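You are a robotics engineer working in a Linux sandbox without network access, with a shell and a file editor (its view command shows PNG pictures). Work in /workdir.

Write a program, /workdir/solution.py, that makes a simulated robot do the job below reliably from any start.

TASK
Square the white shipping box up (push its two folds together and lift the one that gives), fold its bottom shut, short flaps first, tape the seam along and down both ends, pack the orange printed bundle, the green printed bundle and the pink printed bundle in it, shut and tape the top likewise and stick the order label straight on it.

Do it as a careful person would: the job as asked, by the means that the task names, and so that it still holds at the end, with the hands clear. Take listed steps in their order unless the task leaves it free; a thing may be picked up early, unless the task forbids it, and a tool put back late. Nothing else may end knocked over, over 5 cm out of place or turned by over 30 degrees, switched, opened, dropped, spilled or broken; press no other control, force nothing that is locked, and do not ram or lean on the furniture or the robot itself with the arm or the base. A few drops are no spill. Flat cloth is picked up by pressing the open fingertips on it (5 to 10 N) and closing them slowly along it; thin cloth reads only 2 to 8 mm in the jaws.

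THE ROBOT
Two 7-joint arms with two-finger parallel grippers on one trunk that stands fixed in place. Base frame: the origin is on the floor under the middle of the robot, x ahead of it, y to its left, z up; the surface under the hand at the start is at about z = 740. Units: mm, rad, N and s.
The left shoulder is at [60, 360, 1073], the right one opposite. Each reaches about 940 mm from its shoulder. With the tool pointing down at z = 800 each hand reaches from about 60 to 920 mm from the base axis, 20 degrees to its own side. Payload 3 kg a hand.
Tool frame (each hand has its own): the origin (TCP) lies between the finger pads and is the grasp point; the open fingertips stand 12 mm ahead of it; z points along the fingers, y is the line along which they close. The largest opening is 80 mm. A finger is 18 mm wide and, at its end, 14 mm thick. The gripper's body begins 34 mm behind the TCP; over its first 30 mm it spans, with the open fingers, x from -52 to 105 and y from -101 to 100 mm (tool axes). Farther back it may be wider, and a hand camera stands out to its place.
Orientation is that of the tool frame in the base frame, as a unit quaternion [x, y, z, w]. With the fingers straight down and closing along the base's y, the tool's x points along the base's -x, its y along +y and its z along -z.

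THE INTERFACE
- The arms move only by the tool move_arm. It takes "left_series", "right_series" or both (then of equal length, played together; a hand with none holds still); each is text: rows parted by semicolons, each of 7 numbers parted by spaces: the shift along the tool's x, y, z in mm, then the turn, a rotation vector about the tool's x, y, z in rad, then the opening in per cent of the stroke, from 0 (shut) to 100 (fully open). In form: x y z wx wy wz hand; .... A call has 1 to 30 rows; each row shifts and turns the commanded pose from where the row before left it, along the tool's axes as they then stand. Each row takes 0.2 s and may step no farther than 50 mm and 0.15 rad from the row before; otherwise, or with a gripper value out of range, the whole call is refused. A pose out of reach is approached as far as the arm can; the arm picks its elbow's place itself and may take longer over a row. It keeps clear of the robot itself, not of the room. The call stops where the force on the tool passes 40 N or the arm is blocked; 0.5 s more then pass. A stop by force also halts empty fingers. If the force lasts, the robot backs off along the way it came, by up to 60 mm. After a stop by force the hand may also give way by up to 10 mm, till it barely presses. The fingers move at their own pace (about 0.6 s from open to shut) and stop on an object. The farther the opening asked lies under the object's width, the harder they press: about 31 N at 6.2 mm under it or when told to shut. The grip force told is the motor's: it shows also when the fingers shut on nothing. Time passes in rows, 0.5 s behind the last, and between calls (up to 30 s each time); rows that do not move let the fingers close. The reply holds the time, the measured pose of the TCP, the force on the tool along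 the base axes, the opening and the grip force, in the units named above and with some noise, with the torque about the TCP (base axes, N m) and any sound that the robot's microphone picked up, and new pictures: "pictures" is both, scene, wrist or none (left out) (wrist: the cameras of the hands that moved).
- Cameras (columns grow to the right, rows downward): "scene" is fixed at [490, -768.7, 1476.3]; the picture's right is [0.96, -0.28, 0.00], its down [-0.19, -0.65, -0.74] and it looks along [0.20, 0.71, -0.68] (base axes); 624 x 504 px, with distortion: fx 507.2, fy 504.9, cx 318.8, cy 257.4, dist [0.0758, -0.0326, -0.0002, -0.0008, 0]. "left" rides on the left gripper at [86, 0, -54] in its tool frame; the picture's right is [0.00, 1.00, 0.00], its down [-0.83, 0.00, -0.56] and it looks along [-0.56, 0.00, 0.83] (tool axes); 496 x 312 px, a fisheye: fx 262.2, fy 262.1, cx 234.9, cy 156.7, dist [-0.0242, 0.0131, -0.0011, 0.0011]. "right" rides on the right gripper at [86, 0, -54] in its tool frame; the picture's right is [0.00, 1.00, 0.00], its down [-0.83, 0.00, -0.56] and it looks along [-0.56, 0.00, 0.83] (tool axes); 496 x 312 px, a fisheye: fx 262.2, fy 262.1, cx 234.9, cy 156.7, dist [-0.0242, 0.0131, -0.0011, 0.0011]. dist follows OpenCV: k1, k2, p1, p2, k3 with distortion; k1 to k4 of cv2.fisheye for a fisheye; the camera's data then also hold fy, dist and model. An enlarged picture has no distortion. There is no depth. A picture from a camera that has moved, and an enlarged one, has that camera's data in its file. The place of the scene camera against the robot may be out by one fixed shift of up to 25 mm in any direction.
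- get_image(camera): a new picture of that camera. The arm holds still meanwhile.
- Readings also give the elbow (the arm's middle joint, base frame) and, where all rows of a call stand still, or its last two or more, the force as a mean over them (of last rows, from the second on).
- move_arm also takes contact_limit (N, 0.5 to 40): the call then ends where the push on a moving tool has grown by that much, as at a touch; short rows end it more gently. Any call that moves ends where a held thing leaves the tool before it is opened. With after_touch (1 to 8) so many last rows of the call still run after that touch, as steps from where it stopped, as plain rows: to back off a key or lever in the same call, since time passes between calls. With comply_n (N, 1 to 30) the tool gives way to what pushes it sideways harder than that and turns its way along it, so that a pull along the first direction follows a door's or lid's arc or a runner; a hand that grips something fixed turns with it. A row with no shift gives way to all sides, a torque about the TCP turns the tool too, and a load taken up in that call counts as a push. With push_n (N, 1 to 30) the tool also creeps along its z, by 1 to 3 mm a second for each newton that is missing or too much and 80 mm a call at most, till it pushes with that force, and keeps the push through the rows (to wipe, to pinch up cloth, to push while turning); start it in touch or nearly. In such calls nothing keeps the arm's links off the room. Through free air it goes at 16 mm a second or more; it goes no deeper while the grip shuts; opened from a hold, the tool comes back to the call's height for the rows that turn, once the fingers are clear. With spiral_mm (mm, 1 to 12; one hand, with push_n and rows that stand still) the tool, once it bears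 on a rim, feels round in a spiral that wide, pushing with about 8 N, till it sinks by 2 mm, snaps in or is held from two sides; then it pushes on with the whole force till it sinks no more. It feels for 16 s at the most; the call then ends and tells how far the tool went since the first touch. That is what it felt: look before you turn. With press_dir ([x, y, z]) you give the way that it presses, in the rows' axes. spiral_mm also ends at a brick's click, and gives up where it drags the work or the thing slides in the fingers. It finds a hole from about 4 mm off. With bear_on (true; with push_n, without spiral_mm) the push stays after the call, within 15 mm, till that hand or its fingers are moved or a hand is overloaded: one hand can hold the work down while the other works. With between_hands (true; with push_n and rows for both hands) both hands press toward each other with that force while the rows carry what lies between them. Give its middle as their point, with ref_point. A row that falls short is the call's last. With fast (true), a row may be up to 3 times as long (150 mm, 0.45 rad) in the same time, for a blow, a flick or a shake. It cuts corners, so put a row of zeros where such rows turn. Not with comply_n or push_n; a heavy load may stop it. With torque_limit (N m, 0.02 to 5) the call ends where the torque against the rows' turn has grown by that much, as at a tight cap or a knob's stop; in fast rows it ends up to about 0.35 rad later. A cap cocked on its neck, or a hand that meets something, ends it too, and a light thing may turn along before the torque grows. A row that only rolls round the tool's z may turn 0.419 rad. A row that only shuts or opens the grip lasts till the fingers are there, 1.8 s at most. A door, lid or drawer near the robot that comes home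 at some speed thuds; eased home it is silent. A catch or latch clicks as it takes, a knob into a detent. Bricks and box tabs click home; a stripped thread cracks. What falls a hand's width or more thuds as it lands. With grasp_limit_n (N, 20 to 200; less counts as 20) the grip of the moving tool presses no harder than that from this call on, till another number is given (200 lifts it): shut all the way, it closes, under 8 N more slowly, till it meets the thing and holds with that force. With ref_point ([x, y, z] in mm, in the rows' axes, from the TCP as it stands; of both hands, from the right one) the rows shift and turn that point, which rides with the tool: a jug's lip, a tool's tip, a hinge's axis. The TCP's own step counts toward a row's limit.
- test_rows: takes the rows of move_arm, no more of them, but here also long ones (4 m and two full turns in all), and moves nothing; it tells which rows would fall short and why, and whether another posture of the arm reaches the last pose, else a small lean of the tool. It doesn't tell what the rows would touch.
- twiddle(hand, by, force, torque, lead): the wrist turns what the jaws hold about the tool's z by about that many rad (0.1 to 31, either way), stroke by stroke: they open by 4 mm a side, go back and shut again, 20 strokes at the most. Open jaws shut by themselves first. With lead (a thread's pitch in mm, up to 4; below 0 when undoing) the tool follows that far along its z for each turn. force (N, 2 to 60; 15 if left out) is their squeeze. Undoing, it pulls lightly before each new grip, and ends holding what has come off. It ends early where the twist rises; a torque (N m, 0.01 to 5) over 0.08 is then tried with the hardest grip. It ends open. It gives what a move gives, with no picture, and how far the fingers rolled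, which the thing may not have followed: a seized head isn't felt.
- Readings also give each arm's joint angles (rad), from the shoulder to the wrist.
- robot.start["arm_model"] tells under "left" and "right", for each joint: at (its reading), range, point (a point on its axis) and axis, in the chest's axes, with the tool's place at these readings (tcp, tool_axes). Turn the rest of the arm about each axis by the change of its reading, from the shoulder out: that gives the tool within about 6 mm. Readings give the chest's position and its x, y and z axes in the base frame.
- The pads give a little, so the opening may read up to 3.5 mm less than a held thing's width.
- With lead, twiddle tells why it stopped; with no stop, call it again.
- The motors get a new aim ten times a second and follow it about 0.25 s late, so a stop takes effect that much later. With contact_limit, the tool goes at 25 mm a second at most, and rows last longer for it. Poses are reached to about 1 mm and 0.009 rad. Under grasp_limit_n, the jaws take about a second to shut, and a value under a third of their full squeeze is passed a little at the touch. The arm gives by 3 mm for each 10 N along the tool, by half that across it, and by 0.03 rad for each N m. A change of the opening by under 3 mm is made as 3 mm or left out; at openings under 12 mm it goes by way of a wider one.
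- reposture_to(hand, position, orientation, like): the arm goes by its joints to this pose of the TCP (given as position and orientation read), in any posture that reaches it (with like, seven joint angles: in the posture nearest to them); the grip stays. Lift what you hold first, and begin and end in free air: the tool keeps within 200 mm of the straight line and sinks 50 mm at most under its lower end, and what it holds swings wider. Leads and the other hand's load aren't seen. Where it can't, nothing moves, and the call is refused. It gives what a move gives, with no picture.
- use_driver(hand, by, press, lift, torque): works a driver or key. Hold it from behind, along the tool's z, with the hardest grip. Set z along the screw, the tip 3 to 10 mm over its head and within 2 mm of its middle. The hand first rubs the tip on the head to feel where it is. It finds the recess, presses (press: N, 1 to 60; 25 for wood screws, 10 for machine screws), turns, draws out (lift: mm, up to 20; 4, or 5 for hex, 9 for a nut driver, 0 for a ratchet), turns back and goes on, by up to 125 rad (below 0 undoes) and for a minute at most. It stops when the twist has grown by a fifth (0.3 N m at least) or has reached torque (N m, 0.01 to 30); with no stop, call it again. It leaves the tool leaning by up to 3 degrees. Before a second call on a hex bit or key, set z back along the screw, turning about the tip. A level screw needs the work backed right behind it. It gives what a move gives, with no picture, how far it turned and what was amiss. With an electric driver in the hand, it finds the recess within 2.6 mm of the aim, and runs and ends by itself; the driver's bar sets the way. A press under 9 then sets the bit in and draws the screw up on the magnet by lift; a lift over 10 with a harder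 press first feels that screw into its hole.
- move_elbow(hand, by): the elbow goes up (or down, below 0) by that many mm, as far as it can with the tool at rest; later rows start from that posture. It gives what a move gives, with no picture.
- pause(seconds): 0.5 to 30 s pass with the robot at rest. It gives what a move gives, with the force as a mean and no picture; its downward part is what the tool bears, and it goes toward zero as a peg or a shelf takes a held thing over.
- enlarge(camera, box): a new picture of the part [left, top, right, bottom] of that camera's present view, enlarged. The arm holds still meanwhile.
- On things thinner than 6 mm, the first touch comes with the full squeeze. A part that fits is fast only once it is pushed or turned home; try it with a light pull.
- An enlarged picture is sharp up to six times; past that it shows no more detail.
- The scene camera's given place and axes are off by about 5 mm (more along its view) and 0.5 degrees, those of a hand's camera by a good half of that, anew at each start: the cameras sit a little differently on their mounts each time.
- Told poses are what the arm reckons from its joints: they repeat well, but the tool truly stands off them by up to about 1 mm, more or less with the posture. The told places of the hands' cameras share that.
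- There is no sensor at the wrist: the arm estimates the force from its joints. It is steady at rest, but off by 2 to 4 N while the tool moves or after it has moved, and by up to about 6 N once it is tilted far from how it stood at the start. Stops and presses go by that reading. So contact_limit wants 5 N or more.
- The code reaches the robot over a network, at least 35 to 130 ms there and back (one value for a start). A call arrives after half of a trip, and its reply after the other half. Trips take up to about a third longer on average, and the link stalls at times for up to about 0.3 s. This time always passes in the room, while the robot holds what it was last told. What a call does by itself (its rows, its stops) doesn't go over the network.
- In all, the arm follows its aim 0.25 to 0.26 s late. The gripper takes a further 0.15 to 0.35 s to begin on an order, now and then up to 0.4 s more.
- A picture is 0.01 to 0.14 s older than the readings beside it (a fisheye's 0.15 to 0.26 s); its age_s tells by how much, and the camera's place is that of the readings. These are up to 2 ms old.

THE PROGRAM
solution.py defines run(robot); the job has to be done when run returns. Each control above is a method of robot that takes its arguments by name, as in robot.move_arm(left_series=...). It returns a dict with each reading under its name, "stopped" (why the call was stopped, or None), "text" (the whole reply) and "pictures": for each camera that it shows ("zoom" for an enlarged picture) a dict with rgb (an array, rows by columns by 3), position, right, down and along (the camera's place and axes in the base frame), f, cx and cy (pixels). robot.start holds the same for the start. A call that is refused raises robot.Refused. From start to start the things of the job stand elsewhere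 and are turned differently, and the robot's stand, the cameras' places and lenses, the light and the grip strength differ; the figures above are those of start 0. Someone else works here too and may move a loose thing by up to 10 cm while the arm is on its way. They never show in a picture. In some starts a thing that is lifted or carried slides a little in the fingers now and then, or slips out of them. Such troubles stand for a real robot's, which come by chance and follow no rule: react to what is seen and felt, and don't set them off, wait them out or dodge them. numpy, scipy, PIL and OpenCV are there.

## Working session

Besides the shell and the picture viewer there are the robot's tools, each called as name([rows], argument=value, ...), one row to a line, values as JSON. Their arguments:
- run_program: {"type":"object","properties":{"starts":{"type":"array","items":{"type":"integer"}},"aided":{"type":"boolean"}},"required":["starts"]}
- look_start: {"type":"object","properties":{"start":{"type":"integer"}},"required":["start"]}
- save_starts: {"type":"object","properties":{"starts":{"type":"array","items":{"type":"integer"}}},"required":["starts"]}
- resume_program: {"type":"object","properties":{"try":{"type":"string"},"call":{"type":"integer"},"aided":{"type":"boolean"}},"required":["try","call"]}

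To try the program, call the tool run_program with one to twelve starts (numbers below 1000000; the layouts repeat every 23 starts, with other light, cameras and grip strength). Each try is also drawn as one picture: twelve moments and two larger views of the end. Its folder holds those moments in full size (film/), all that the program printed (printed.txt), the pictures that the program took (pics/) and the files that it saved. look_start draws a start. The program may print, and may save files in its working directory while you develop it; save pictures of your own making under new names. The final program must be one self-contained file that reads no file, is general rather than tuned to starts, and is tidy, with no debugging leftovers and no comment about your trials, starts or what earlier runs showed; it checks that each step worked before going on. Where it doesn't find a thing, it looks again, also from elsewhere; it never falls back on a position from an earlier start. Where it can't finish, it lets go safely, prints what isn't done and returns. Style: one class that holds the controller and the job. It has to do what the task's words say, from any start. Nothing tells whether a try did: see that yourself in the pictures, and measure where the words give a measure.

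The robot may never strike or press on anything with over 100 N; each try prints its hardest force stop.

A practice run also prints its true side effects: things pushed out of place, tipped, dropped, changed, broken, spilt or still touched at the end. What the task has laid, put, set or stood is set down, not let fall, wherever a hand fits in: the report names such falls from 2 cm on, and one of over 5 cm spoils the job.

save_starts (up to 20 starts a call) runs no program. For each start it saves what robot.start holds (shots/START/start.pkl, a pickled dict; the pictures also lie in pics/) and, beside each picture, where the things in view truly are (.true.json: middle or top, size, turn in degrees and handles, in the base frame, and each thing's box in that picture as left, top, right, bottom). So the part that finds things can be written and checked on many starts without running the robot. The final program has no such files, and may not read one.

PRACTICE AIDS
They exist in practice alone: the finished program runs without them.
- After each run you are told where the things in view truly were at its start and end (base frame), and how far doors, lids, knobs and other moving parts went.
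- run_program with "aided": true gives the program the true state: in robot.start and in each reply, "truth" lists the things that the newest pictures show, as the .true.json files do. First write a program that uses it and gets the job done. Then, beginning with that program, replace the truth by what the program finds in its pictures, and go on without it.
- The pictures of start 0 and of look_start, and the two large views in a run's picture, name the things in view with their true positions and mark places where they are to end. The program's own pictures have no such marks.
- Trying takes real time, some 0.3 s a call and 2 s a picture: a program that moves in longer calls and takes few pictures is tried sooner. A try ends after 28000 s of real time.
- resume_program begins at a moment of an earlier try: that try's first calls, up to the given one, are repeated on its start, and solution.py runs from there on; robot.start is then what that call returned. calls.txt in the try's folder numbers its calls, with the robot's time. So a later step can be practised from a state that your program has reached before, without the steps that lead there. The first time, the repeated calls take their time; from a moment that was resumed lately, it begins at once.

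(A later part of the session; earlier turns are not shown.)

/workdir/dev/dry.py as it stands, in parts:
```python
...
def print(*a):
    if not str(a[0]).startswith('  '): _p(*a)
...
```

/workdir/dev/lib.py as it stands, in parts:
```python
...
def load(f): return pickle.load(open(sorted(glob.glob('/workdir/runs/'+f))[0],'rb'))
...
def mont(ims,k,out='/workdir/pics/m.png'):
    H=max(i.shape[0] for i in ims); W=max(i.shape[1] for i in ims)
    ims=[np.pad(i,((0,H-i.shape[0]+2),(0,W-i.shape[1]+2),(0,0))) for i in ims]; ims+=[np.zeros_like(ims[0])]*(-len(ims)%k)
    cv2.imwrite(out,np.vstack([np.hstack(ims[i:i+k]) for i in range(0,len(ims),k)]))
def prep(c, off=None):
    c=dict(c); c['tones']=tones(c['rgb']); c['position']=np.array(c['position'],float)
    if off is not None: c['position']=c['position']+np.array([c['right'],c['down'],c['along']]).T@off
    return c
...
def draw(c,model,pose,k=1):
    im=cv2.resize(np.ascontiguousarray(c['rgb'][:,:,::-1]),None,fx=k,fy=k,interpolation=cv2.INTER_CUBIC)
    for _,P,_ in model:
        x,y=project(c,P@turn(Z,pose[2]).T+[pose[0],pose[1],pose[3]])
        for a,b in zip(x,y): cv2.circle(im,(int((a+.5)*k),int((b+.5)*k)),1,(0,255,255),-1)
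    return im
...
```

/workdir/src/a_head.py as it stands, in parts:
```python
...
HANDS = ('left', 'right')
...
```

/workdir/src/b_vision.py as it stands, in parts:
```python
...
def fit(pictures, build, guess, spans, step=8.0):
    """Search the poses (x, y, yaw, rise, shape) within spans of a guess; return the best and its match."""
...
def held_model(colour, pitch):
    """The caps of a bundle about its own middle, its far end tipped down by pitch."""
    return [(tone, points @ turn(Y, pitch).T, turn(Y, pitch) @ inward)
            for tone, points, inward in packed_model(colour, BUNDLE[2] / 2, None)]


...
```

run_program(starts=[3,5,10,16], aided=true)

```text
start 3: the program ran to its end; ended at 597 s after 247 calls; force stops 0; side effects: none; picture: runs/067_start3/film.png
truly, at the start (base frame, mm): white shipping box middle [673.0, 49.0, 742.0], turned -89.0 degrees; orange printed bundle middle [853.0, -87.0, 754.0], turned -90.0 degrees; white shipping box inside top [633.0, 48.0, 823.0], turned -89.0 degrees; green printed bundle middle [749.0, 271.0, 754.0], turned -165.0 degrees; pink printed bundle middle [842.0, 438.0, 754.0], turned -11.0 degrees; order label middle [691.0, -555.0, 815.0], turned -67.0 degrees; white shipping box back bottom flap middle [589.0, -112.0, 751.0], turned to 0.0 degrees (shut 90.0, open 0.0); white shipping box back wall middle [675.0, -111.0, 751.0], turned to 178.0 degrees (shut 90.0, open 0.0); red tape gun middle [742.0, -357.0, 769.0], turned -1.0 degrees; white shipping box back top flap middle [762.0, -110.0, 751.0], turned to 0.0 degrees (shut 90.0, open 0.0); white shipping box front bottom flap middle [586.0, 48.0, 742.0], turned to 0.0 degrees (shut 90.0, open 0.0); label feeder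 middle [715.0, -545.0, 777.0], turned -67.0 degrees; white shipping box front top flap middle [759.0, 50.0, 742.0], turned to 0.0 degrees (shut 90.0, open 0.0); white shipping box left bottom flap middle [589.0, 103.0, 748.0], turned to 0.0 degrees (shut 90.0, open 0.0); white shipping box left wall middle [672.0, 104.0, 748.0], turned to 2.0 degrees (shut 90.0, open 0.0); white shipping box left top flap middle [754.0, 105.0, 748.0], turned to 0.0 degrees (shut 90.0, open 0.0)
truly, at the end (base frame, mm): white shipping box middle [666.0, -45.0, 787.0], turned 170.0 degrees; orange printed bundle middle [695.0, 74.0, 761.0], turned 174.0 degrees; white shipping box inside top [679.0, 35.0, 748.0], turned 170.0 degrees; green printed bundle middle [671.0, 11.0, 761.0], turned 2.0 degrees; pink printed bundle middle [824.0, 412.0, 754.0], turned -49.0 degrees; order label middle [691.0, -555.0, 815.0], turned -67.0 degrees; white shipping box front top flap middle [659.0, -85.0, 841.0], turned to -78.8 degrees (shut 90.0, open 0.0); white shipping box back top flap middle [700.0, 156.0, 841.0], turned to -78.5 degrees (shut 90.0, open 0.0); white shipping box right top flap middle [544.0, 58.0, 870.0], turned to -0.0 degrees (shut 90.0, open 0.0); white shipping box left top flap middle [814.0, 13.0, 870.0], turned to -0.3 degrees (shut 90.0, open 0.0); white shipping box back wall middle [693.0, 116.0, 787.0], turned to 90.2 degrees (shut 90.0, open 0.0); red tape gun middle [743.0, -351.0, 769.0], turned -1.0 degrees; white shipping box front bottom flap middle [673.0, -5.0, 742.0], turned to 90.3 degrees (shut 90.0, open 0.0); white shipping box right wall middle [544.0, 59.0, 787.0], turned to 89.8 degrees (shut 90.0, open 0.0); white shipping box left wall middle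 [814.0, 13.0, 787.0], turned to 89.8 degrees (shut 90.0, open 0.0); white shipping box back bottom flap middle [686.0, 76.0, 742.0], turned to 90.3 degrees (shut 90.0, open 0.0)
truly, parts that move: white shipping box back bottom flap turns from 90 (shut) to 0 (open) degrees: 0 at the start, -0.2 to 90.5 on the way, 90.3 at the end; white shipping box back wall turns from 90 (shut) to 0 (open) degrees: 178 at the start, 45 to 178 on the way, 90.2 at the end; white shipping box back top flap turns from 90 (shut) to 0 (open) degrees: 0 at the start, -147.4 to 0.9 on the way, -78.5 at the end; white shipping box front bottom flap turns from 90 (shut) to 0 (open) degrees: 0 at the start, 0 to 90.5 on the way, 90.3 at the end; white shipping box front top flap turns from 90 (shut) to 0 (open) degrees: 0 at the start, -147.8 to 2.5 on the way, -78.8 at the end; white shipping box left bottom flap turns from 90 (shut) to 0 (open) degrees: 0 at the start, 0 to 154 on the way, 90 at the end; white shipping box left wall turns from 90 (shut) to 0 (open) degrees: 2 at the start, 2 to 135 on the way, 89.8 at the end; white shipping box left top flap turns from 90 (shut) to 0 (open) degrees: 0 at the start, -0.3 to 0 on the way, -0.3 at the end
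== survey 0
   search v3 0.87 0.99 0.77 0.81 0.47 e[-3  0  0] e[-2  1  0] e[-2 -2 -1] e[ 0 -2  0] e[-1 -5  0]
   flat v4 0.93 [672.9 -31.5 -89.1] d[ 0  3 -1] c0  
== open 11
   flat v5 0.80 [606.4 -49.5 -90.1] d[2 0 0] c0  
   sleeve v6 0.71 0.38 [606.4 -42.5 -90.1] d[ 0 -8  0] c65 64.9 
== tip 33
   upturned v7 0.73 0.34 [623.4 -10.  -90.1] d[-1  0  0] c90 89.8 
== short 48
   half shut v8 0.95 0.53 [624.1 -10.5 -90.1] d[1 0 0] c0 89.8 
== carry 56
   half shut v9 0.84 [652.5  39.2  -7.3] d[-2 -1  0] c0 90.4 
== long 69
 held flaps 0.54 [ 5.  -2.7  0.1];== tape1 80
   gun v11 0.99 [ 645. -373.   -1.] 
   gun v12 1.00 [ 646. -367.   -1.] 
   gun in hand #98 t296 [ 3  0 -1  3 -1 -2] g33 [0.44, 0.01, 0.25] [ 4.3 -0.9 -7.7] [ 790  -78 1149]
 far wall 0.70 0; top 12.00; near wall -1.87; cut at 40;   bottom shut v14 0.85 [658.9  38.5  -7. ] d[1 2 0] c914  
 tape 0.96;== flip 158
   upright v15 0.87 0.38 [656.4  38.   -7. ] d[-2  0  0] c0  
== splay 177
   spread v16 0.94 0.39 [653.9  36.   -7.2] d[-2 -2  0] c76  
== orange 184
   orange v17 0.76 e[-1 -1  0] 
 box 0.72 [0. 0. 0.]; held 0.38 -36.30 2.40 -10.50; true slip [ -2.5  -0.  -13.8] 22
   spread v19 0.94 [677.6  34.7  -9.8] d[24 -1 -3] c77  
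 packed 0.88;     [('o', 11, 40, 761.0, 185, 0)]
== green 207
   green v20 0.98 e[ 2 -1 -1] 
 box 0.70 [1.2 1.2 0.2]; held 0.40 0.75 12.00 5.25; true slip [ 1.  -0.   3.1] 9
   spread v22 0.98 [678.1  35.2  -9.8] d[0 0 0] c77  
 packed 0.67;     [('o', 10, 41, 761.0, 184, 0), ('g', -3, -25, 761.0, 12, 0)]
== pink 231
   pink v23 0.88 e[ 1 -2  0] 
 box 0.67 [ 0.8 -0.8  0. ]; held 0.22 1.20 -0.75 0.38; true slip [-1.6  0.4  0.4] 12
 
  RETRY lay_in the pink bundle is not seen in the hand;  !! call 246 stopped in row 26 (left hand): the held thing left the tool; the commanded pose is now the measured one []
FAILED stopped in row 26 (left hand): the held thing left the tool; the commanded pose is now the measured one [('<lambda>', 1364), ('pack', 1241), ('persist', 1322), ('let_go', 1308), ('release', 1304), ('return_bundle', 1212), ('travel', 492), ('move', 1398), ('move', 455)]
failed #246 t=597 L[791 429 990] f[-1.5 -1.4 -0.3] w15 j-0.4,1.0,-3.2 R[ 641 -176 1129] f[ 0.9 0.6 -0.3] w48 j0.2,1.1,-1.2
      BOX[666, -45, 787] y170 t90 Bw=90 bbf=90 btf=-78 fbf=90 ftf=-79 ltf=-0 lw=90 rtf=-0 rw=90
[[-0.56, 0.653, 0.588, 1.494, -0.372, 0.955, -3.246], [0.19, 0.106, 0.068, 1.812, 0.199, 1.15, -1.222]]

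start 5: the program ran to its end; ended at 612 s after 253 calls; force stops 1, the hardest at 49 N; side effects: order box left top is still touched; picture: runs/067_start5/film.png
truly, at the start (base frame, mm): white shipping box middle [680.0, 23.0, 742.0], turned -74.0 degrees; orange printed bundle middle [897.0, 216.0, 754.0], turned 180.0 degrees; white shipping box inside top [642.0, 12.0, 823.0], turned -74.0 degrees; green printed bundle middle [805.0, 300.0, 754.0], turned 4.0 degrees; pink printed bundle middle [834.0, 398.0, 754.0], turned 165.0 degrees; order label middle [875.0, -541.0, 815.0], turned -110.0 degrees; white shipping box back bottom flap middle [641.0, -154.0, 751.0], turned to 0.0 degrees (shut 90.0, open 0.0); white shipping box front bottom flap middle [597.0, 0.0, 742.0], turned to 0.0 degrees (shut 90.0, open 0.0); white shipping box back wall middle [724.0, -130.0, 751.0], turned to 178.0 degrees (shut 90.0, open 0.0); white shipping box left wall middle [664.0, 76.0, 748.0], turned to 2.0 degrees (shut 90.0, open 0.0); white shipping box left bottom flap middle [585.0, 54.0, 748.0], turned to 0.0 degrees (shut 90.0, open 0.0); white shipping box left top flap middle [744.0, 99.0, 748.0], turned to 0.0 degrees (shut 90.0, open 0.0); white shipping box front top flap middle [763.0, 47.0, 742.0], turned to 0.0 degrees (shut 90.0, open 0.0); white shipping box back top flap middle [807.0, -106.0, 751.0], turned to 0.0 degrees (shut 90.0, open 0.0); red tape gun middle [773.0, -357.0, 769.0], turned 2.0 degrees
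truly, at the end (base frame, mm): white shipping box middle [669.0, -138.0, 787.0], turned 164.0 degrees; orange printed bundle middle [704.0, -6.0, 761.0], turned 167.0 degrees; white shipping box inside top [691.0, -59.0, 748.0], turned 164.0 degrees; green printed bundle middle [689.0, -50.0, 761.0], turned 165.0 degrees; pink printed bundle middle [678.0, -96.0, 761.0], turned -16.0 degrees; order label middle [875.0, -541.0, 815.0], turned -110.0 degrees; white shipping box left top flap middle [820.0, -95.0, 870.0], turned to 3.7 degrees (shut 90.0, open 0.0); white shipping box right top flap middle [559.0, -22.0, 870.0], turned to -0.0 degrees (shut 90.0, open 0.0); white shipping box left wall middle [822.0, -96.0, 787.0], turned to 89.7 degrees (shut 90.0, open 0.0); white shipping box right wall middle [559.0, -22.0, 787.0], turned to 89.7 degrees (shut 90.0, open 0.0); white shipping box left bottom flap middle [783.0, -85.0, 746.0], turned to 89.9 degrees (shut 90.0, open 0.0); white shipping box right bottom flap middle [598.0, -33.0, 746.0], turned to 89.9 degrees (shut 90.0, open 0.0); white shipping box back wall middle [712.0, 20.0, 787.0], turned to 90.3 degrees (shut 90.0, open 0.0); white shipping box back top flap middle [723.0, 58.0, 843.0], turned to -75.6 degrees (shut 90.0, open 0.0); white shipping box front top flap middle [658.0, -176.0, 841.0], turned to -78.3 degrees (shut 90.0, open 0.0); white shipping box back bottom flap middle [701.0, -19.0, 742.0], turned to 90.1 degrees (shut 90.0, open 0.0)
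truly, parts that move: white shipping box back bottom flap turns from 90 (shut) to 0 (open) degrees: 0 at the start, 0 to 90.4 on the way, 90.1 at the end; white shipping box front bottom flap turns from 90 (shut) to 0 (open) degrees: 0 at the start, -0.3 to 90.4 on the way, 90.2 at the end; white shipping box back wall turns from 90 (shut) to 0 (open) degrees: 178 at the start, 45 to 178 on the way, 90.3 at the end; white shipping box left wall turns from 90 (shut) to 0 (open) degrees: 2 at the start, 2 to 135 on the way, 89.7 at the end; white shipping box left bottom flap turns from 90 (shut) to 0 (open) degrees: 0 at the start, 0 to 153.9 on the way, 89.9 at the end; white shipping box left top flap turns from 90 (shut) to 0 (open) degrees: 0 at the start, 0 to 3.9 on the way, 3.7 at the end; white shipping box front top flap turns from 90 (shut) to 0 (open) degrees: 0 at the start, -147.6 to 2.2 on the way, -78.3 at the end; white shipping box back top flap turns from 90 (shut) to 0 (open) degrees: 0 at the start, -142.7 to 1.3 on the way, -75.6 at the end
9 0.58 0.55 0.60 0.47 [ 683. -380.    3.] e[-1 -2 -1] e[-4  1  0] e[-3  0  0] e[-4 -1  0]
   flat v4 0.99 [702.4 -50.5 -73.8] d[ 1  5 -1] c0  
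== open 11
   flat v5 0.83 [657.6 -46.2 -89.8] d[ 2 -1  0] c0  
   sleeve v6 0.69 0.38 [658.8 -36.3 -89.8] d[ 1 -5  0] c64 64.2 
== tip 33
   upturned v7 0.71 0.34 [676.1  -8.2 -89. ] d[0 2 1] c89 89.6 
== short 48
   half shut v8 0.96 0.51 [675.6  -5.2 -89. ] d[0 3 0] c0 90.0 
== carry 56
   half shut v9 0.93 [693.1 -68.  -16. ] d[4 2 0] c0 90.2 
== long 69
 held flaps 0.74 [2.  2.2 1. ];== tape1 80
   gun v11 1.00 [ 681. -379.    2.] 
 far wall -0.30 -2; top 10.50; near wall 0.04;   gun in hand #132 t344 [ 0 -1  3  1 -1 -1] g28 [0.08, 0.52, 0.06] [-2.4 -0.1 -3.6] [ 451    0 1005]
 cut at 40;   bottom shut v13 0.92 [696.5 -64.9 -15.3] d[2 1 0] c914  
 tape 0.94;== flip 154
   upright v14 0.83 0.50 [697.3 -63.2 -15.1] d[1 2 0] c0  
== splay 173
   spread v15 0.94 0.41 [697.3 -61.2 -15.1] d[0 2 0] c75  
== orange 180
   orange v16 0.96 e[-3  1  0] 
 box 0.82 [ 0.8 -1.2  0. ]; held 0.81 5.25 0.75 0.75; true slip [ 3.3  0.3 -0.6] 12
   spread v18 0.96 [696.  -54.9 -17. ] d[-1  6 -2] c74  
 packed 0.89;     [('o', -1, 33, 761.0, 183, 0)]
== green 202
   green v19 0.97 e[-2  0  0] 
 box 0.70 [ 1.2 -1.2  0. ]; held 0.81 -1.65 1.95 0.00; true slip [-2.6  0.1  0.4] 9
   spread v21 0.92 [696.5 -54.2 -17. ] d[0 1 0] c75  
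 packed 0.81;     [('o', -2, 49, 761.0, 183, 0), ('g', -5, 1, 761.0, 182, 0)]
== pink 226
   pink v22 0.84 e[-3  0  0] 
 box 0.69 [ 2.5 -1.2  0. ]; held 0.46 0.00 -1.50 4.88; true slip [-2.6 -1.4 -2.8] 16
   spread v24 0.94 [696.  -55.4 -16.8] d[ 0 -1  0] c75  
 packed 0.45;     [('o', -2, 51, 761.0, 183, 0), ('g', -5, 5, 761.0, 180, 0), ('p', -3, -42, 761.0, 0, 0)]
== top 249
  !! call 252 stopped in row 2 (right hand): the force on the tool passed its limit at 49 N (the readings are from after the stop); the commanded pose is now the measured one []
FAILED stopped in row 2 (right hand): the force on the tool passed its limit at 49 N (the readings are from after the stop); the commanded pose is now the measured one [('<lambda>', 1364), ('fold_top', 917), ('both', 468), ('move', 1398), ('move', 455)]
failed #252 t=612 L[546 -10 893] f[ 0.1 -1.6 -1.4] w0 j-0.2,0.7,0.5 R[832 -97 878] f[0.5 1. 0.8] w0 j-0.1,1.2,0.7
      BOX[669, -138, 787] y164 t90 Bw=90 btf=-76 ftf=-78 lbf=90 ltf=4 lw=90 rbf=90 rtf=-0 rw=90
[[0.398, 0.433, 0.262, 1.981, -0.157, 0.749, 0.463], [0.281, 1.152, 0.122, 0.759, -0.15, 1.157, 0.66]]

start 10: the program ran to its end; ended at 409 s after 170 calls; force stops 1, the hardest at 41 N; side effects: order box back bottom is still touched; tape gun is still touched; picture: runs/067_start10/film.png
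truly, at the start (base frame, mm): orange printed bundle middle [744.0, 346.0, 754.0], turned -174.0 degrees; white shipping box inside top [689.0, 150.0, 823.0], turned -99.0 degrees; green printed bundle middle [785.0, 444.0, 754.0], turned -1.0 degrees; pink printed bundle middle [719.0, 562.0, 754.0], turned 160.0 degrees; order label middle [756.0, -412.0, 815.0], turned -81.0 degrees; white shipping box back bottom flap middle [617.0, -1.0, 751.0], turned to 0.0 degrees (shut 90.0, open 0.0); white shipping box back wall middle [702.0, -15.0, 751.0], turned to 178.0 degrees (shut 90.0, open 0.0); white shipping box back top flap middle [787.0, -28.0, 751.0], turned to 0.0 degrees (shut 90.0, open 0.0); red tape gun middle [779.0, -245.0, 769.0], turned 5.0 degrees; white shipping box front bottom flap middle [642.0, 157.0, 742.0], turned to 0.0 degrees (shut 90.0, open 0.0); white shipping box left bottom flap middle [655.0, 211.0, 748.0], turned to 0.0 degrees (shut 90.0, open 0.0)
truly, at the end (base frame, mm): white shipping box middle [644.0, -101.0, 866.0], turned -11.0 degrees; orange printed bundle middle [744.0, 346.0, 754.0], turned -174.0 degrees; white shipping box inside top [660.0, -20.0, 906.0], turned -11.0 degrees; green printed bundle middle [785.0, 444.0, 754.0], turned -1.0 degrees; pink printed bundle middle [719.0, 562.0, 754.0], turned 160.0 degrees; order label middle [756.0, -412.0, 815.0], turned -81.0 degrees; white shipping box back bottom flap middle [668.0, 20.0, 912.0], turned to 90.6 degrees (shut 90.0, open 0.0); white shipping box back wall middle [676.0, 60.0, 866.0], turned to 90.4 degrees (shut 90.0, open 0.0); red tape gun middle [484.0, 10.0, 1004.0], turned -13.0 degrees; white shipping box front bottom flap middle [652.0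, -61.0, 912.0], turned to 90.5 degrees (shut 90.0, open 0.0); white shipping box right bottom flap middle [755.0, -38.0, 905.0], turned to 95.1 degrees (shut 90.0, open 0.0); white shipping box left bottom flap middle [566.0, -3.0, 905.0], turned to 94.5 degrees (shut 90.0, open 0.0); white shipping box back top flap middle [676.0, 59.0, 780.0], turned to 0.7 degrees (shut 90.0, open 0.0); white shipping box left wall middle [526.0, 5.0, 866.0], turned to 89.6 degrees (shut 90.0, open 0.0); white shipping box front top flap middle [645.0, -100.0, 780.0], turned to 0.7 degrees (shut 90.0, open 0.0); white shipping box left top flap middle [526.0, 5.0, 784.0], turned to 0.0 degrees (shut 90.0, open 0.0)
truly, parts that move: white shipping box back bottom flap turns from 90 (shut) to 0 (open) degrees: 0 at the start, -0.5 to 90.6 on the way, 90.6 at the end; white shipping box back wall turns from 90 (shut) to 0 (open) degrees: 178 at the start, 45 to 178 on the way, 90.4 at the end; white shipping box back top flap turns from 90 (shut) to 0 (open) degrees: 0 at the start, -0.4 to 0.7 on the way, 0.7 at the end; white shipping box front bottom flap turns from 90 (shut) to 0 (open) degrees: 0 at the start, 0 to 90.6 on the way, 90.5 at the end; white shipping box left bottom flap turns from 90 (shut) to 0 (open) degrees: 0 at the start, 0 to 155.2 on the way, 94.5 at the end; white shipping box left wall turns from 90 (shut) to 0 (open) degrees: 2 at the start, 2 to 135 on the way, 89.6 at the end; white shipping box left top flap turns from 90 (shut) to 0 (open) degrees: 0 at the start, 0 to 0 on the way, 0 at the end; white shipping box front top flap turns from 90 (shut) to 0 (open) degrees: 0 at the start, 0 to 2.1 on the way, 0.7 at the end
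== survey 0
   search v3 0.81 1.00 0.79 0.71 0.71 [ 685. -270.    6.] e[-3  1 -1] e[1 0 0] e[1 0 0] e[2 0 0]
   flat v4 0.91 [715.9  62.9 -99.5] d[ 1 -2  0] c0  
== open 11
   flat v5 0.80 [607.1  41.2 -90.1] d[2 1 0] c0  
   flat v6 0.80 [606.6  20.  -90.6] d[ 1  0 -1] c0  
   sleeve v7 0.79 0.29 [606.  12. -91.] d[ -1 -23   0] c51 51.7 
== tip 41
  !! call 47 stopped in row 14 (left hand): the force on the tool passed its limit at 41 N (the readings are from after the stop); the commanded pose is now the measured one []
 
  RETRY stand_up stopped in row 14 (left hand): the force on the tool passed its limit at 41 N (the readings are from after the stop); the commanded pose is now the measured one;   sleeve v8 0.09 0.83 [607.3  27.5 -89.5] d[ 1 16  1] c62 63.8 
   upturned v9 0.60 0.31 [626.6  -5.5 -89.7] d[1 4 0] c91 90.3 
== short 69
   half shut v10 0.80 0.43 [626.6  -4.8 -89.7] d[0 1 0] c0 89.5 
== carry 77
   half shut v11 0.87 [657.5 -21.2 -11. ] d[ 2 -1  0] c0 89.7 
== long 90
 held flaps 0.69 [ 0.5 -4.1 -0.1];== tape1 101
   gun v13 1.00 e[-2  0  0] 
   gun v14 1.00 e[-3  0  0] 
   gun in hand #119 t346 [4 0 0 4 0 0] g38 [-0.12, 0.35, -0.02] [ 1.9 -0.4 -4.3] [ 784 -148 1148]
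 far wall -0.62 -6; top 9.00; near wall -3.62;FAILED the tape is not cut [('<lambda>', 1364), ('tape', 1104)]
failed #169 t=409 L[682 37 929] f[ 1.2 -1.4 14.1] w16 j0.5,0.8,-1.7 R[ 453 19 1035] f[-10.5 1.5 7.3] w22 j2.2,0.8,0.2
      BOX[644, -101, 866] y-11 t90 Bw=90 bbf=91 btf=1 fbf=90 ftf=1 lbf=94 lw=90 rbf=95 rtf=-0
[[0.037, 0.628, 0.396, 1.672, 0.508, 0.84, -1.749], [0.267, -0.094, 0.363, 2.529, 2.224, 0.846, 0.152]]

start 16: the program ran to its end; ended at 813 s after 332 calls; force stops 0; side effects: none; picture: runs/067_start16/film.png
truly, at the start (base frame, mm): orange printed bundle middle [783.0, 159.0, 754.0], turned 5.0 degrees; white shipping box inside top [653.0, -30.0, 823.0], turned -90.0 degrees; green printed bundle middle [763.0, 240.0, 754.0], turned 176.0 degrees; pink printed bundle middle [922.0, 374.0, 754.0], turned -167.0 degrees; order label middle [768.0, -615.0, 815.0], turned -70.0 degrees; white shipping box right bottom flap middle [611.0, -245.0, 745.0], turned to -0.0 degrees (shut 90.0, open 0.0); white shipping box back bottom flap middle [607.0, -190.0, 751.0], turned to 0.0 degrees (shut 90.0, open 0.0); white shipping box right wall middle [694.0, -245.0, 745.0], turned to 2.0 degrees (shut 90.0, open 0.0); white shipping box back wall middle [694.0, -190.0, 751.0], turned to 178.0 degrees (shut 90.0, open 0.0); white shipping box left bottom flap middle [610.0, 25.0, 748.0], turned to 0.0 degrees (shut 90.0, open 0.0); white shipping box right top flap middle [776.0, -245.0, 745.0], turned to -0.0 degrees (shut 90.0, open 0.0); white shipping box left wall middle [692.0, 25.0, 748.0], turned to 2.0 degrees (shut 90.0, open 0.0); white shipping box back top flap middle [780.0, -189.0, 751.0], turned to 0.0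 degrees (shut 90.0, open 0.0); white shipping box front bottom flap middle [606.0, -30.0, 742.0], turned to 0.0 degrees (shut 90.0, open 0.0); white shipping box left top flap middle [775.0, 26.0, 748.0], turned to 0.0 degrees (shut 90.0, open 0.0); white shipping box front top flap middle [779.0, -29.0, 742.0], turned to 0.0 degrees (shut 90.0, open 0.0)
truly, at the end (base frame, mm): white shipping box middle [662.0, -151.0, 787.0], turned 162.0 degrees; orange printed bundle middle [700.0, -24.0, 761.0], turned 163.0 degrees; white shipping box inside top [686.0, -73.0, 748.0], turned 162.0 degrees; green printed bundle middle [686.0, -64.0, 761.0], turned -17.0 degrees; pink printed bundle middle [922.0, 380.0, 754.0], turned -168.0 degrees; order label middle [768.0, -615.0, 815.0], turned -70.0 degrees; white shipping box back top flap middle [722.0, 43.0, 843.0], turned to -76.0 degrees (shut 90.0, open 0.0); white shipping box front top flap middle [650.0, -189.0, 840.0], turned to -79.8 degrees (shut 90.0, open 0.0); white shipping box right top flap middle [556.0, -32.0, 870.0], turned to -0.0 degrees (shut 90.0, open 0.0); white shipping box left top flap middle [816.0, -114.0, 870.0], turned to 0.0 degrees (shut 90.0, open 0.0); white shipping box back wall middle [710.0, 5.0, 787.0], turned to 90.5 degrees (shut 90.0, open 0.0); white shipping box right wall middle [556.0, -32.0, 787.0], turned to 89.5 degrees (shut 90.0, open 0.0); white shipping box left wall middle [816.0, -114.0, 787.0], turned to 89.5 degrees (shut 90.0, open 0.0); white shipping box front bottom flap middle [674.0, -112.0, 742.0], turned to 90.3 degrees (shut 90.0, open 0.0); white shipping box right bottom flap middle [594.0, -44.0, 746.0], turned to 90.0 degrees (shut 90.0, open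 0.0); white shipping box left bottom flap middle [778.0, -102.0, 746.0], turned to 90.0 degrees (shut 90.0, open 0.0)
truly, parts that move: white shipping box right bottom flap turns from 90 (shut) to 0 (open) degrees: -0 at the start, -0 to 153.2 on the way, 90 at the end; white shipping box back bottom flap turns from 90 (shut) to 0 (open) degrees: 0 at the start, -0.5 to 90.5 on the way, 90.3 at the end; white shipping box right wall turns from 90 (shut) to 0 (open) degrees: 2 at the start, 2 to 135 on the way, 89.5 at the end; white shipping box back wall turns from 90 (shut) to 0 (open) degrees: 178 at the start, 45 to 178 on the way, 90.5 at the end; white shipping box left bottom flap turns from 90 (shut) to 0 (open) degrees: 0 at the start, 0 to 154 on the way, 90 at the end; white shipping box right top flap turns from 90 (shut) to 0 (open) degrees: -0 at the start, -0 to -0 on the way, -0 at the end; white shipping box left wall turns from 90 (shut) to 0 (open) degrees: 2 at the start, 2 to 135 on the way, 89.5 at the end; white shipping box back top flap turns from 90 (shut) to 0 (open) degrees: 0 at the start, -143 to 0.7 on the way, -76 at the end
 3  1 -1  2] g40 [0.47, -0.25, -0.59] [-2.7 -1.3 -7. ] [ 800 -216 1150]
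 far wall 0.93 -6; top 10.50; near wall -0.05; cut at 40;   bottom shut v14 0.92 [687.4 -80.6 -16.5] d[0 2 0] c914  
 tape 0.95;== flip 162
   upright v15 0.81 0.35 [685.7 -76.8 -16.3] d[-2  4  0] c0  
== splay 181
   spread v16 0.93 0.35 [685.7 -76.8 -16.6] d[0 0 0] c76  
== orange 188
   orange v17 0.98 e[-1  0  0] 
 box 0.78 [ 0.5 -1.2  0.2]; held 0.80 -0.45 -1.80 0.38; true slip [-0.9 -1.  -0.6] 10
   spread v19 0.97 [685.7 -72.6 -17.7] d[ 0  4 -1] c76  
 packed 0.89;     [('o', -1, 35, 761.0, 183, 0)]
== green 211
   green v20 0.97 e[-2  0  0] 
 box 0.69 [ 0.  -1.2  0. ]; held 0.82 -1.05 0.30 -0.23; true slip [-1.3 -0.3  0.5] 9
   spread v22 0.93 [685.7 -72.6 -17.7] d[0 0 0] c77  
 packed 0.64;     [('o', -1, 51, 761.0, 181, 0), ('g', -2, 8, 761.0, 1, 0)]
== pink 235
   pink v23 0.74 e[-1  1  0] 
 box 0.68 [ 1.2 -1.8  0. ]; held 0.26 4.50 -0.45 0.75; true slip [ 0.7 -0.2 -0.8] 12
 
  RETRY lay_in the pink bundle is not seen in the hand;   spread v25 0.93 [685.7 -72.1 -17.7] d[0 0 0] c77  
 packed 0.00;     [('o', -1, 50, 761.0, 181, 0), ('g', -2, 8, 761.0, 1, 0)]
   pink v26 0.60 e[-4  1  0] 
 box 0.65 [-0.8 -0.5  0.3]; held 0.25 1.05 0.45 0.53; true slip [ 4.5 -0.6  0.7] 12
 
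  RETRY lay_in the pink bundle is not seen in the hand;   spread v28 0.94 [685.7 -72.1 -17.7] d[0 0 0] c76  
 packed 0.00;     [('o', -1, 50, 761.0, 181, 0), ('g', -2, 8, 761.0, 1, 0)]
   pink v29 0.65 e[-2  1  0] 
 box 0.66 [ 0.2 -0.8  0.2]; held 0.27 4.50 -0.15 0.15; true slip [ 2.1 -0.2 -1. ] 12
 
  RETRY lay_in the pink bundle is not seen in the hand;   spread v31 0.93 [685.2 -71.6 -17.7] d[0 0 0] c77  
 packed 0.00;     [('o', 0, 50, 761.0, 181, 0), ('g', -2, 7, 761.0, 1, 0)]
   pink v32 0.67 e[-1  1 -1] 
 box 0.66 [ 1.8 -2.5 -0.2]; held 0.29 3.75 0.30 0.38; true slip [ 2.2 -0.1 -1.1] 12
 
  RETRY lay_in the pink bundle is not seen in the hand;   spread v34 0.93 [685.9 -72.3 -17.7] d[ 1 -1  0] c76  
 packed 0.00;     [('o', -1, 50, 761.0, 181, 0), ('g', -2, 8, 761.0, 1, 0)]
FAILED the pink bundle is not seen in the hand [('<lambda>', 1364), ('pack', 1241), ('persist', 1325)]
failed #331 t=812 L[ 710 9 1090] f[-0.5 -0.7 -2.1] w48 j-0.2,1.4,-1.3 R[ 659 -151 1091] f[-0.4 -1.5 0.4] w48 j-0.0,1.2,-0.9
      BOX[662, -151, 787] y162 t90 Bw=90 btf=-76 fbf=90 ftf=-80 lbf=90 ltf=0 lw=90 rbf=90 rtf=-0 rw=90
[[0.307, 0.686, 0.312, 1.045, -0.201, 1.442, -1.302], [0.223, 0.251, 0.126, 1.688, -0.033, 1.201, -0.913]]
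```

```bash
cd /workdir/runs; sed -n 917p 067_start5/solution.py; sed -n 1104p 067_start10/solution.py; ls 067_start10/pics | tail -24 | grep png | tr '\n' ' '; python3 - <<'E'
import cv2, numpy as np, glob
ims=[]
fs=sorted(glob.glob('067_start10/pics/*scene.png'))
for f in (fs[-9],fs[-7],fs[-5],fs[-1]):
    im=cv2.imread(f); cv2.putText(im,f[-13:-10],(5,20),0,0.7,(0,255,255),2); ims.append(im)
ims+= [cv2.imread(glob.glob('067_start5/s*failed.png')[0]), cv2.imread(glob.glob('067_start3/s*failed.png')[0])]
cv2.imwrite('/tmp/m.png',np.vstack([np.hstack(ims[i:i+3]) for i in (0,3)]))
E
```

```text
        self.both(on_short, [(4, 45), (18, 25), (22, 0), (22, -19)], step=6.0, settle=1)
            raise RuntimeError('the tape is not cut')
175_scene.png 177_scene.png 180_scene.png 182_scene.png 184_scene.png 186_scene.png 188_scene.png 190_scene.png 192_scene.png 194_scene.png 196_scene.png 197_scene.png 
```

View /tmp/m.png

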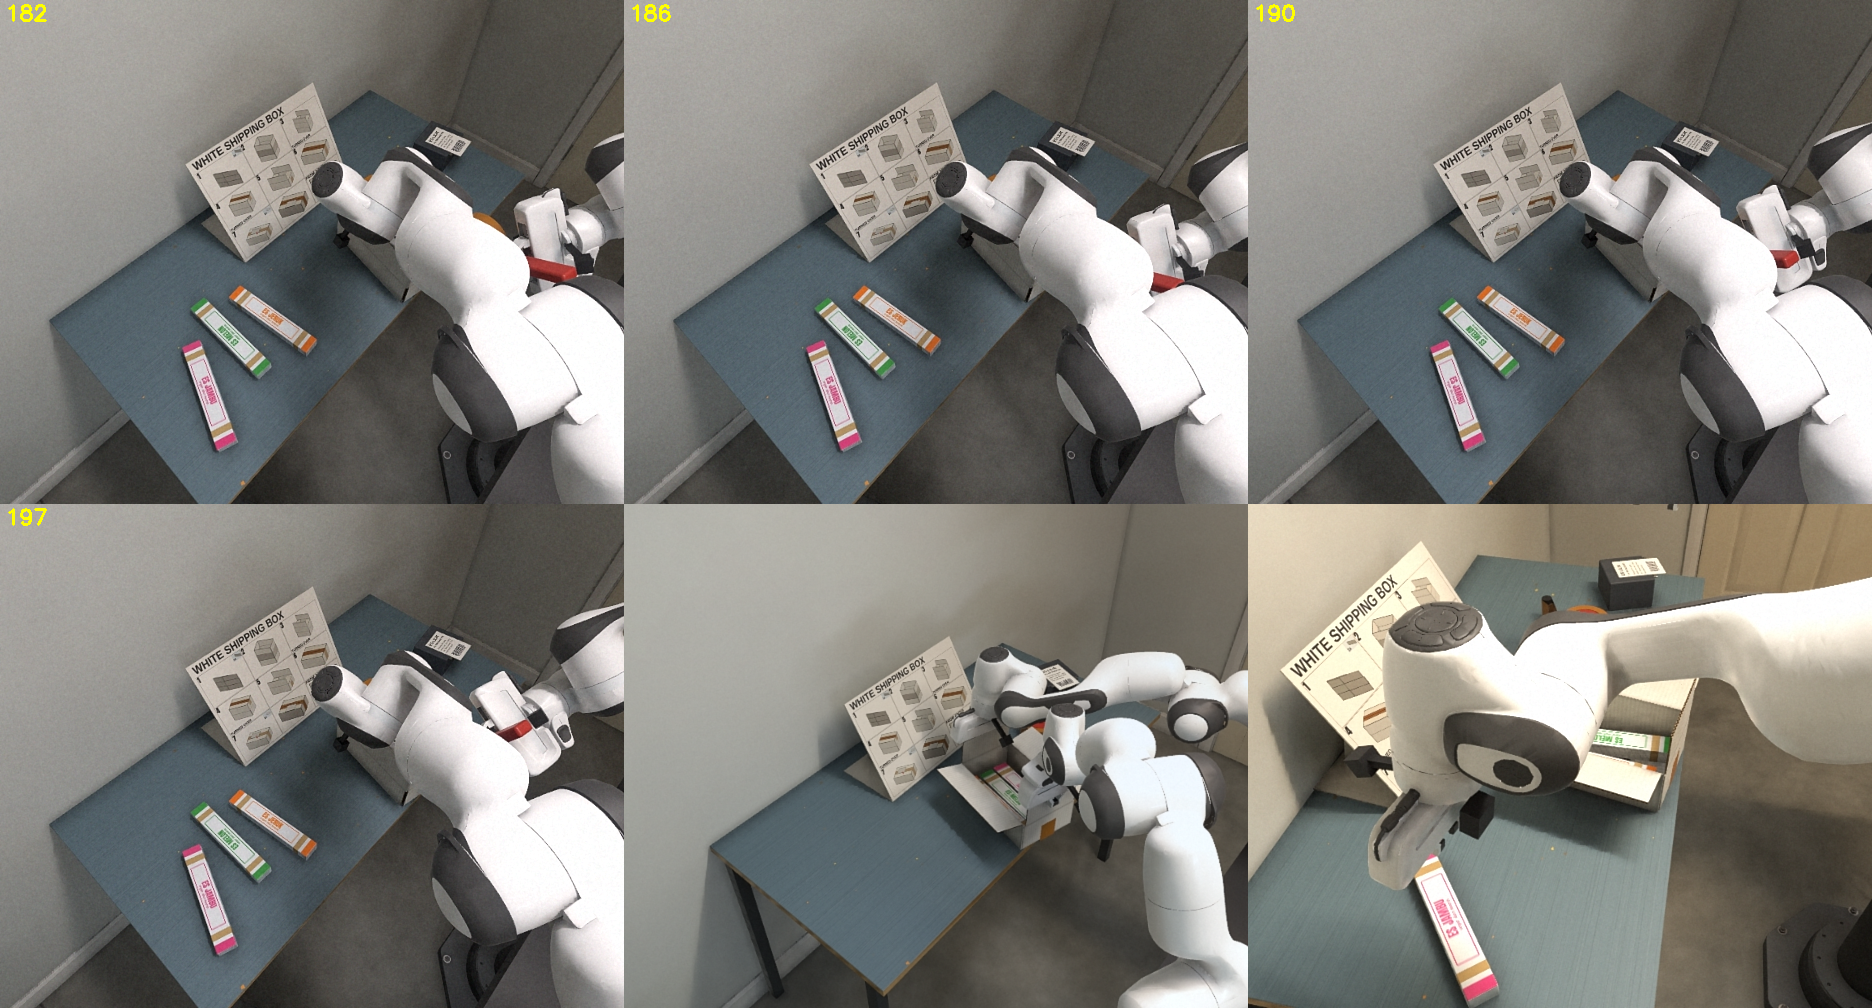

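```bash
cd /workdir/runs; tail -6 067_start5/calls.txt; python3 - <<'E'
import cv2, numpy as np, glob, pickle
im=cv2.imread(glob.glob('067_start5/s*failed.png')[0])[130:370,280:530]
im=cv2.resize(im,None,fx=2.6,fy=2.6,interpolation=cv2.INTER_CUBIC)
ims=[]
for f in ('067_start3/v18_held_bundle.pkl','067_start3/v21_held_bundle.pkl','067_start3/v24_held_bundle.pkl','067_start16/v24_held_bundle.pkl'):
    d=pickle.load(open(f,'rb')); ims.append(list(d['pictures'].values())[0]['rgb'][:,:,::-1])
g=np.vstack([np.hstack(ims[:2]),np.hstack(ims[2:])])
cv2.imwrite('/tmp/m.png',np.hstack([im,g]))
E
```

```text
248 602.1 s get_image
249 602.2 s get_image
250 607.8 s move_arm
251 609.0 s move_arm
252 611.6 s move_arm
253 611.7 s get_image
```

View /tmp/m.png

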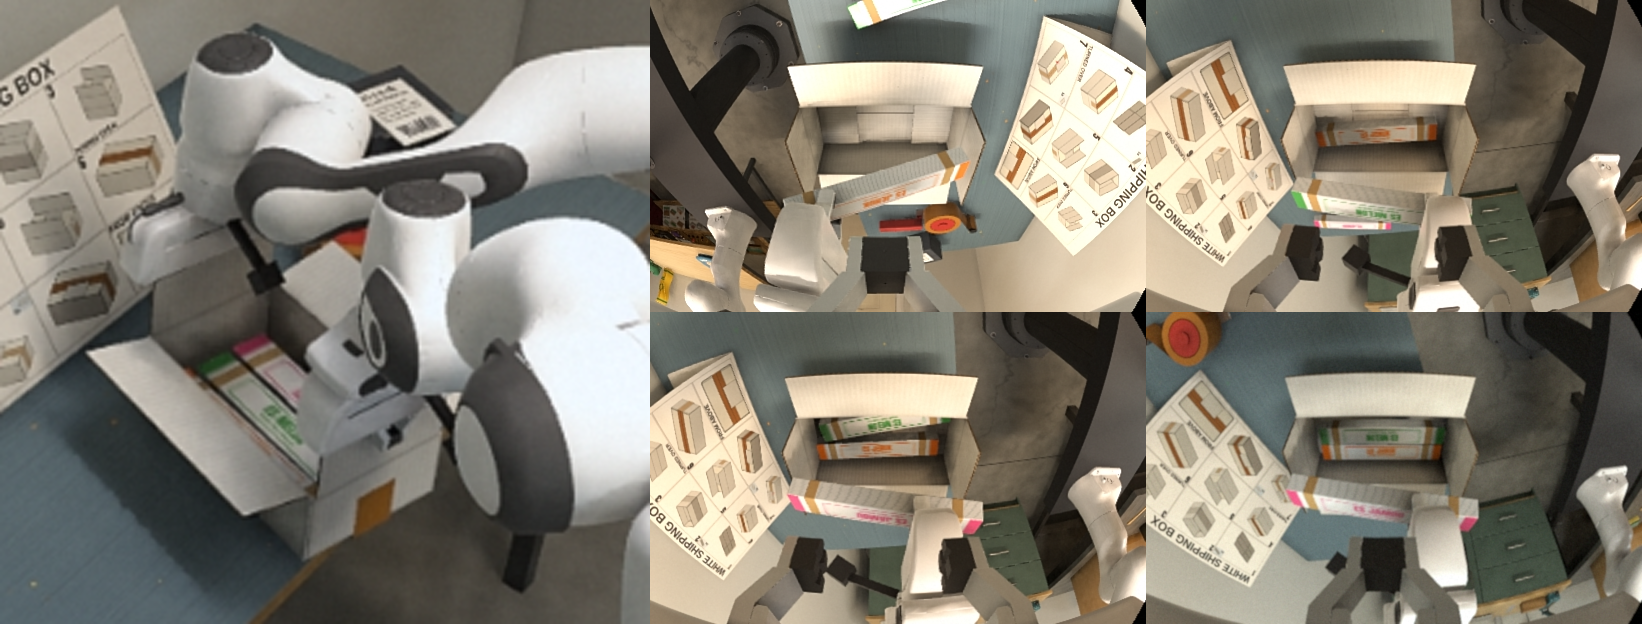

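```bash
cd /workdir/dev; cat > t16.py <<'E'
from lib import *
ims=[]
for f,col in (('067_start3/v24_held_bundle.pkl','pink'),('067_start16/v24_held_bundle.pkl','pink'),('067_start3/v18_held_bundle.pkl','orange'),('067_start3/v21_held_bundle.pkl','green')):
    d=load(f); w,c=list(d['pictures'].items())[0]; c=prep(c); hand=HANDS[w=='left']
    p=np.array(d['reading'][hand+'_position']); R=Rotation.from_quat(d['reading'][hand+'_orientation']).as_matrix()
    mid,ly=p+R@d['held'][0],R@d['held'][1]
    seen={**c,'position':(c['position']-mid)@ly,**{a:c[a]@ly for a in ('right','down','along')}}
    pose,q=fit([seen],partial(held_model,col),np.zeros(5),(60,0,0,36,24),6.0)
    pose2,q2=fit([seen],partial(held_model,col),np.zeros(5),(60,12,4,36,24),6.0)
    print(f,pose,q,pose2,q2)
    im=draw(seen,held_model(col,pose[4]),pose,3)[420:720,400:1080]
    t=cv2.resize(np.clip(c['tones'][col]*80,0,255).astype(np.uint8),None,fx=3,fy=3)[420:720,400:1080]
    ims+=[im,cv2.cvtColor(t,cv2.COLOR_GRAY2BGR)]
mont(ims,2,'/tmp/m.png')
E
python3 t16.py
```

```text
067_start3/v24_held_bundle.pkl [ 1.2   0.    0.   -0.75  0.38] 0.21903842687606812 [ 1.5   1.35  1.02 -0.6   0.45] 0.22750824689865112
067_start16/v24_held_bundle.pkl [ 4.5   0.    0.   -0.45  0.75] 0.25811225175857544 [-0.3   7.5  -2.47 -4.2  -0.53] 0.29799795150756836
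067_start3/v18_held_bundle.pkl [-36.3   0.    0.    2.4 -10.5] 0.3781181176503499 [-32.55  -2.7   -5.45   2.4   -8.1 ] 0.4127068916956584
067_start3/v21_held_bundle.pkl [ 0.75  0.    0.   12.    5.25] 0.3987330198287964 [ 8.4  15.9  -0.43 -1.35  3.3 ] 0.40427390734354657
```

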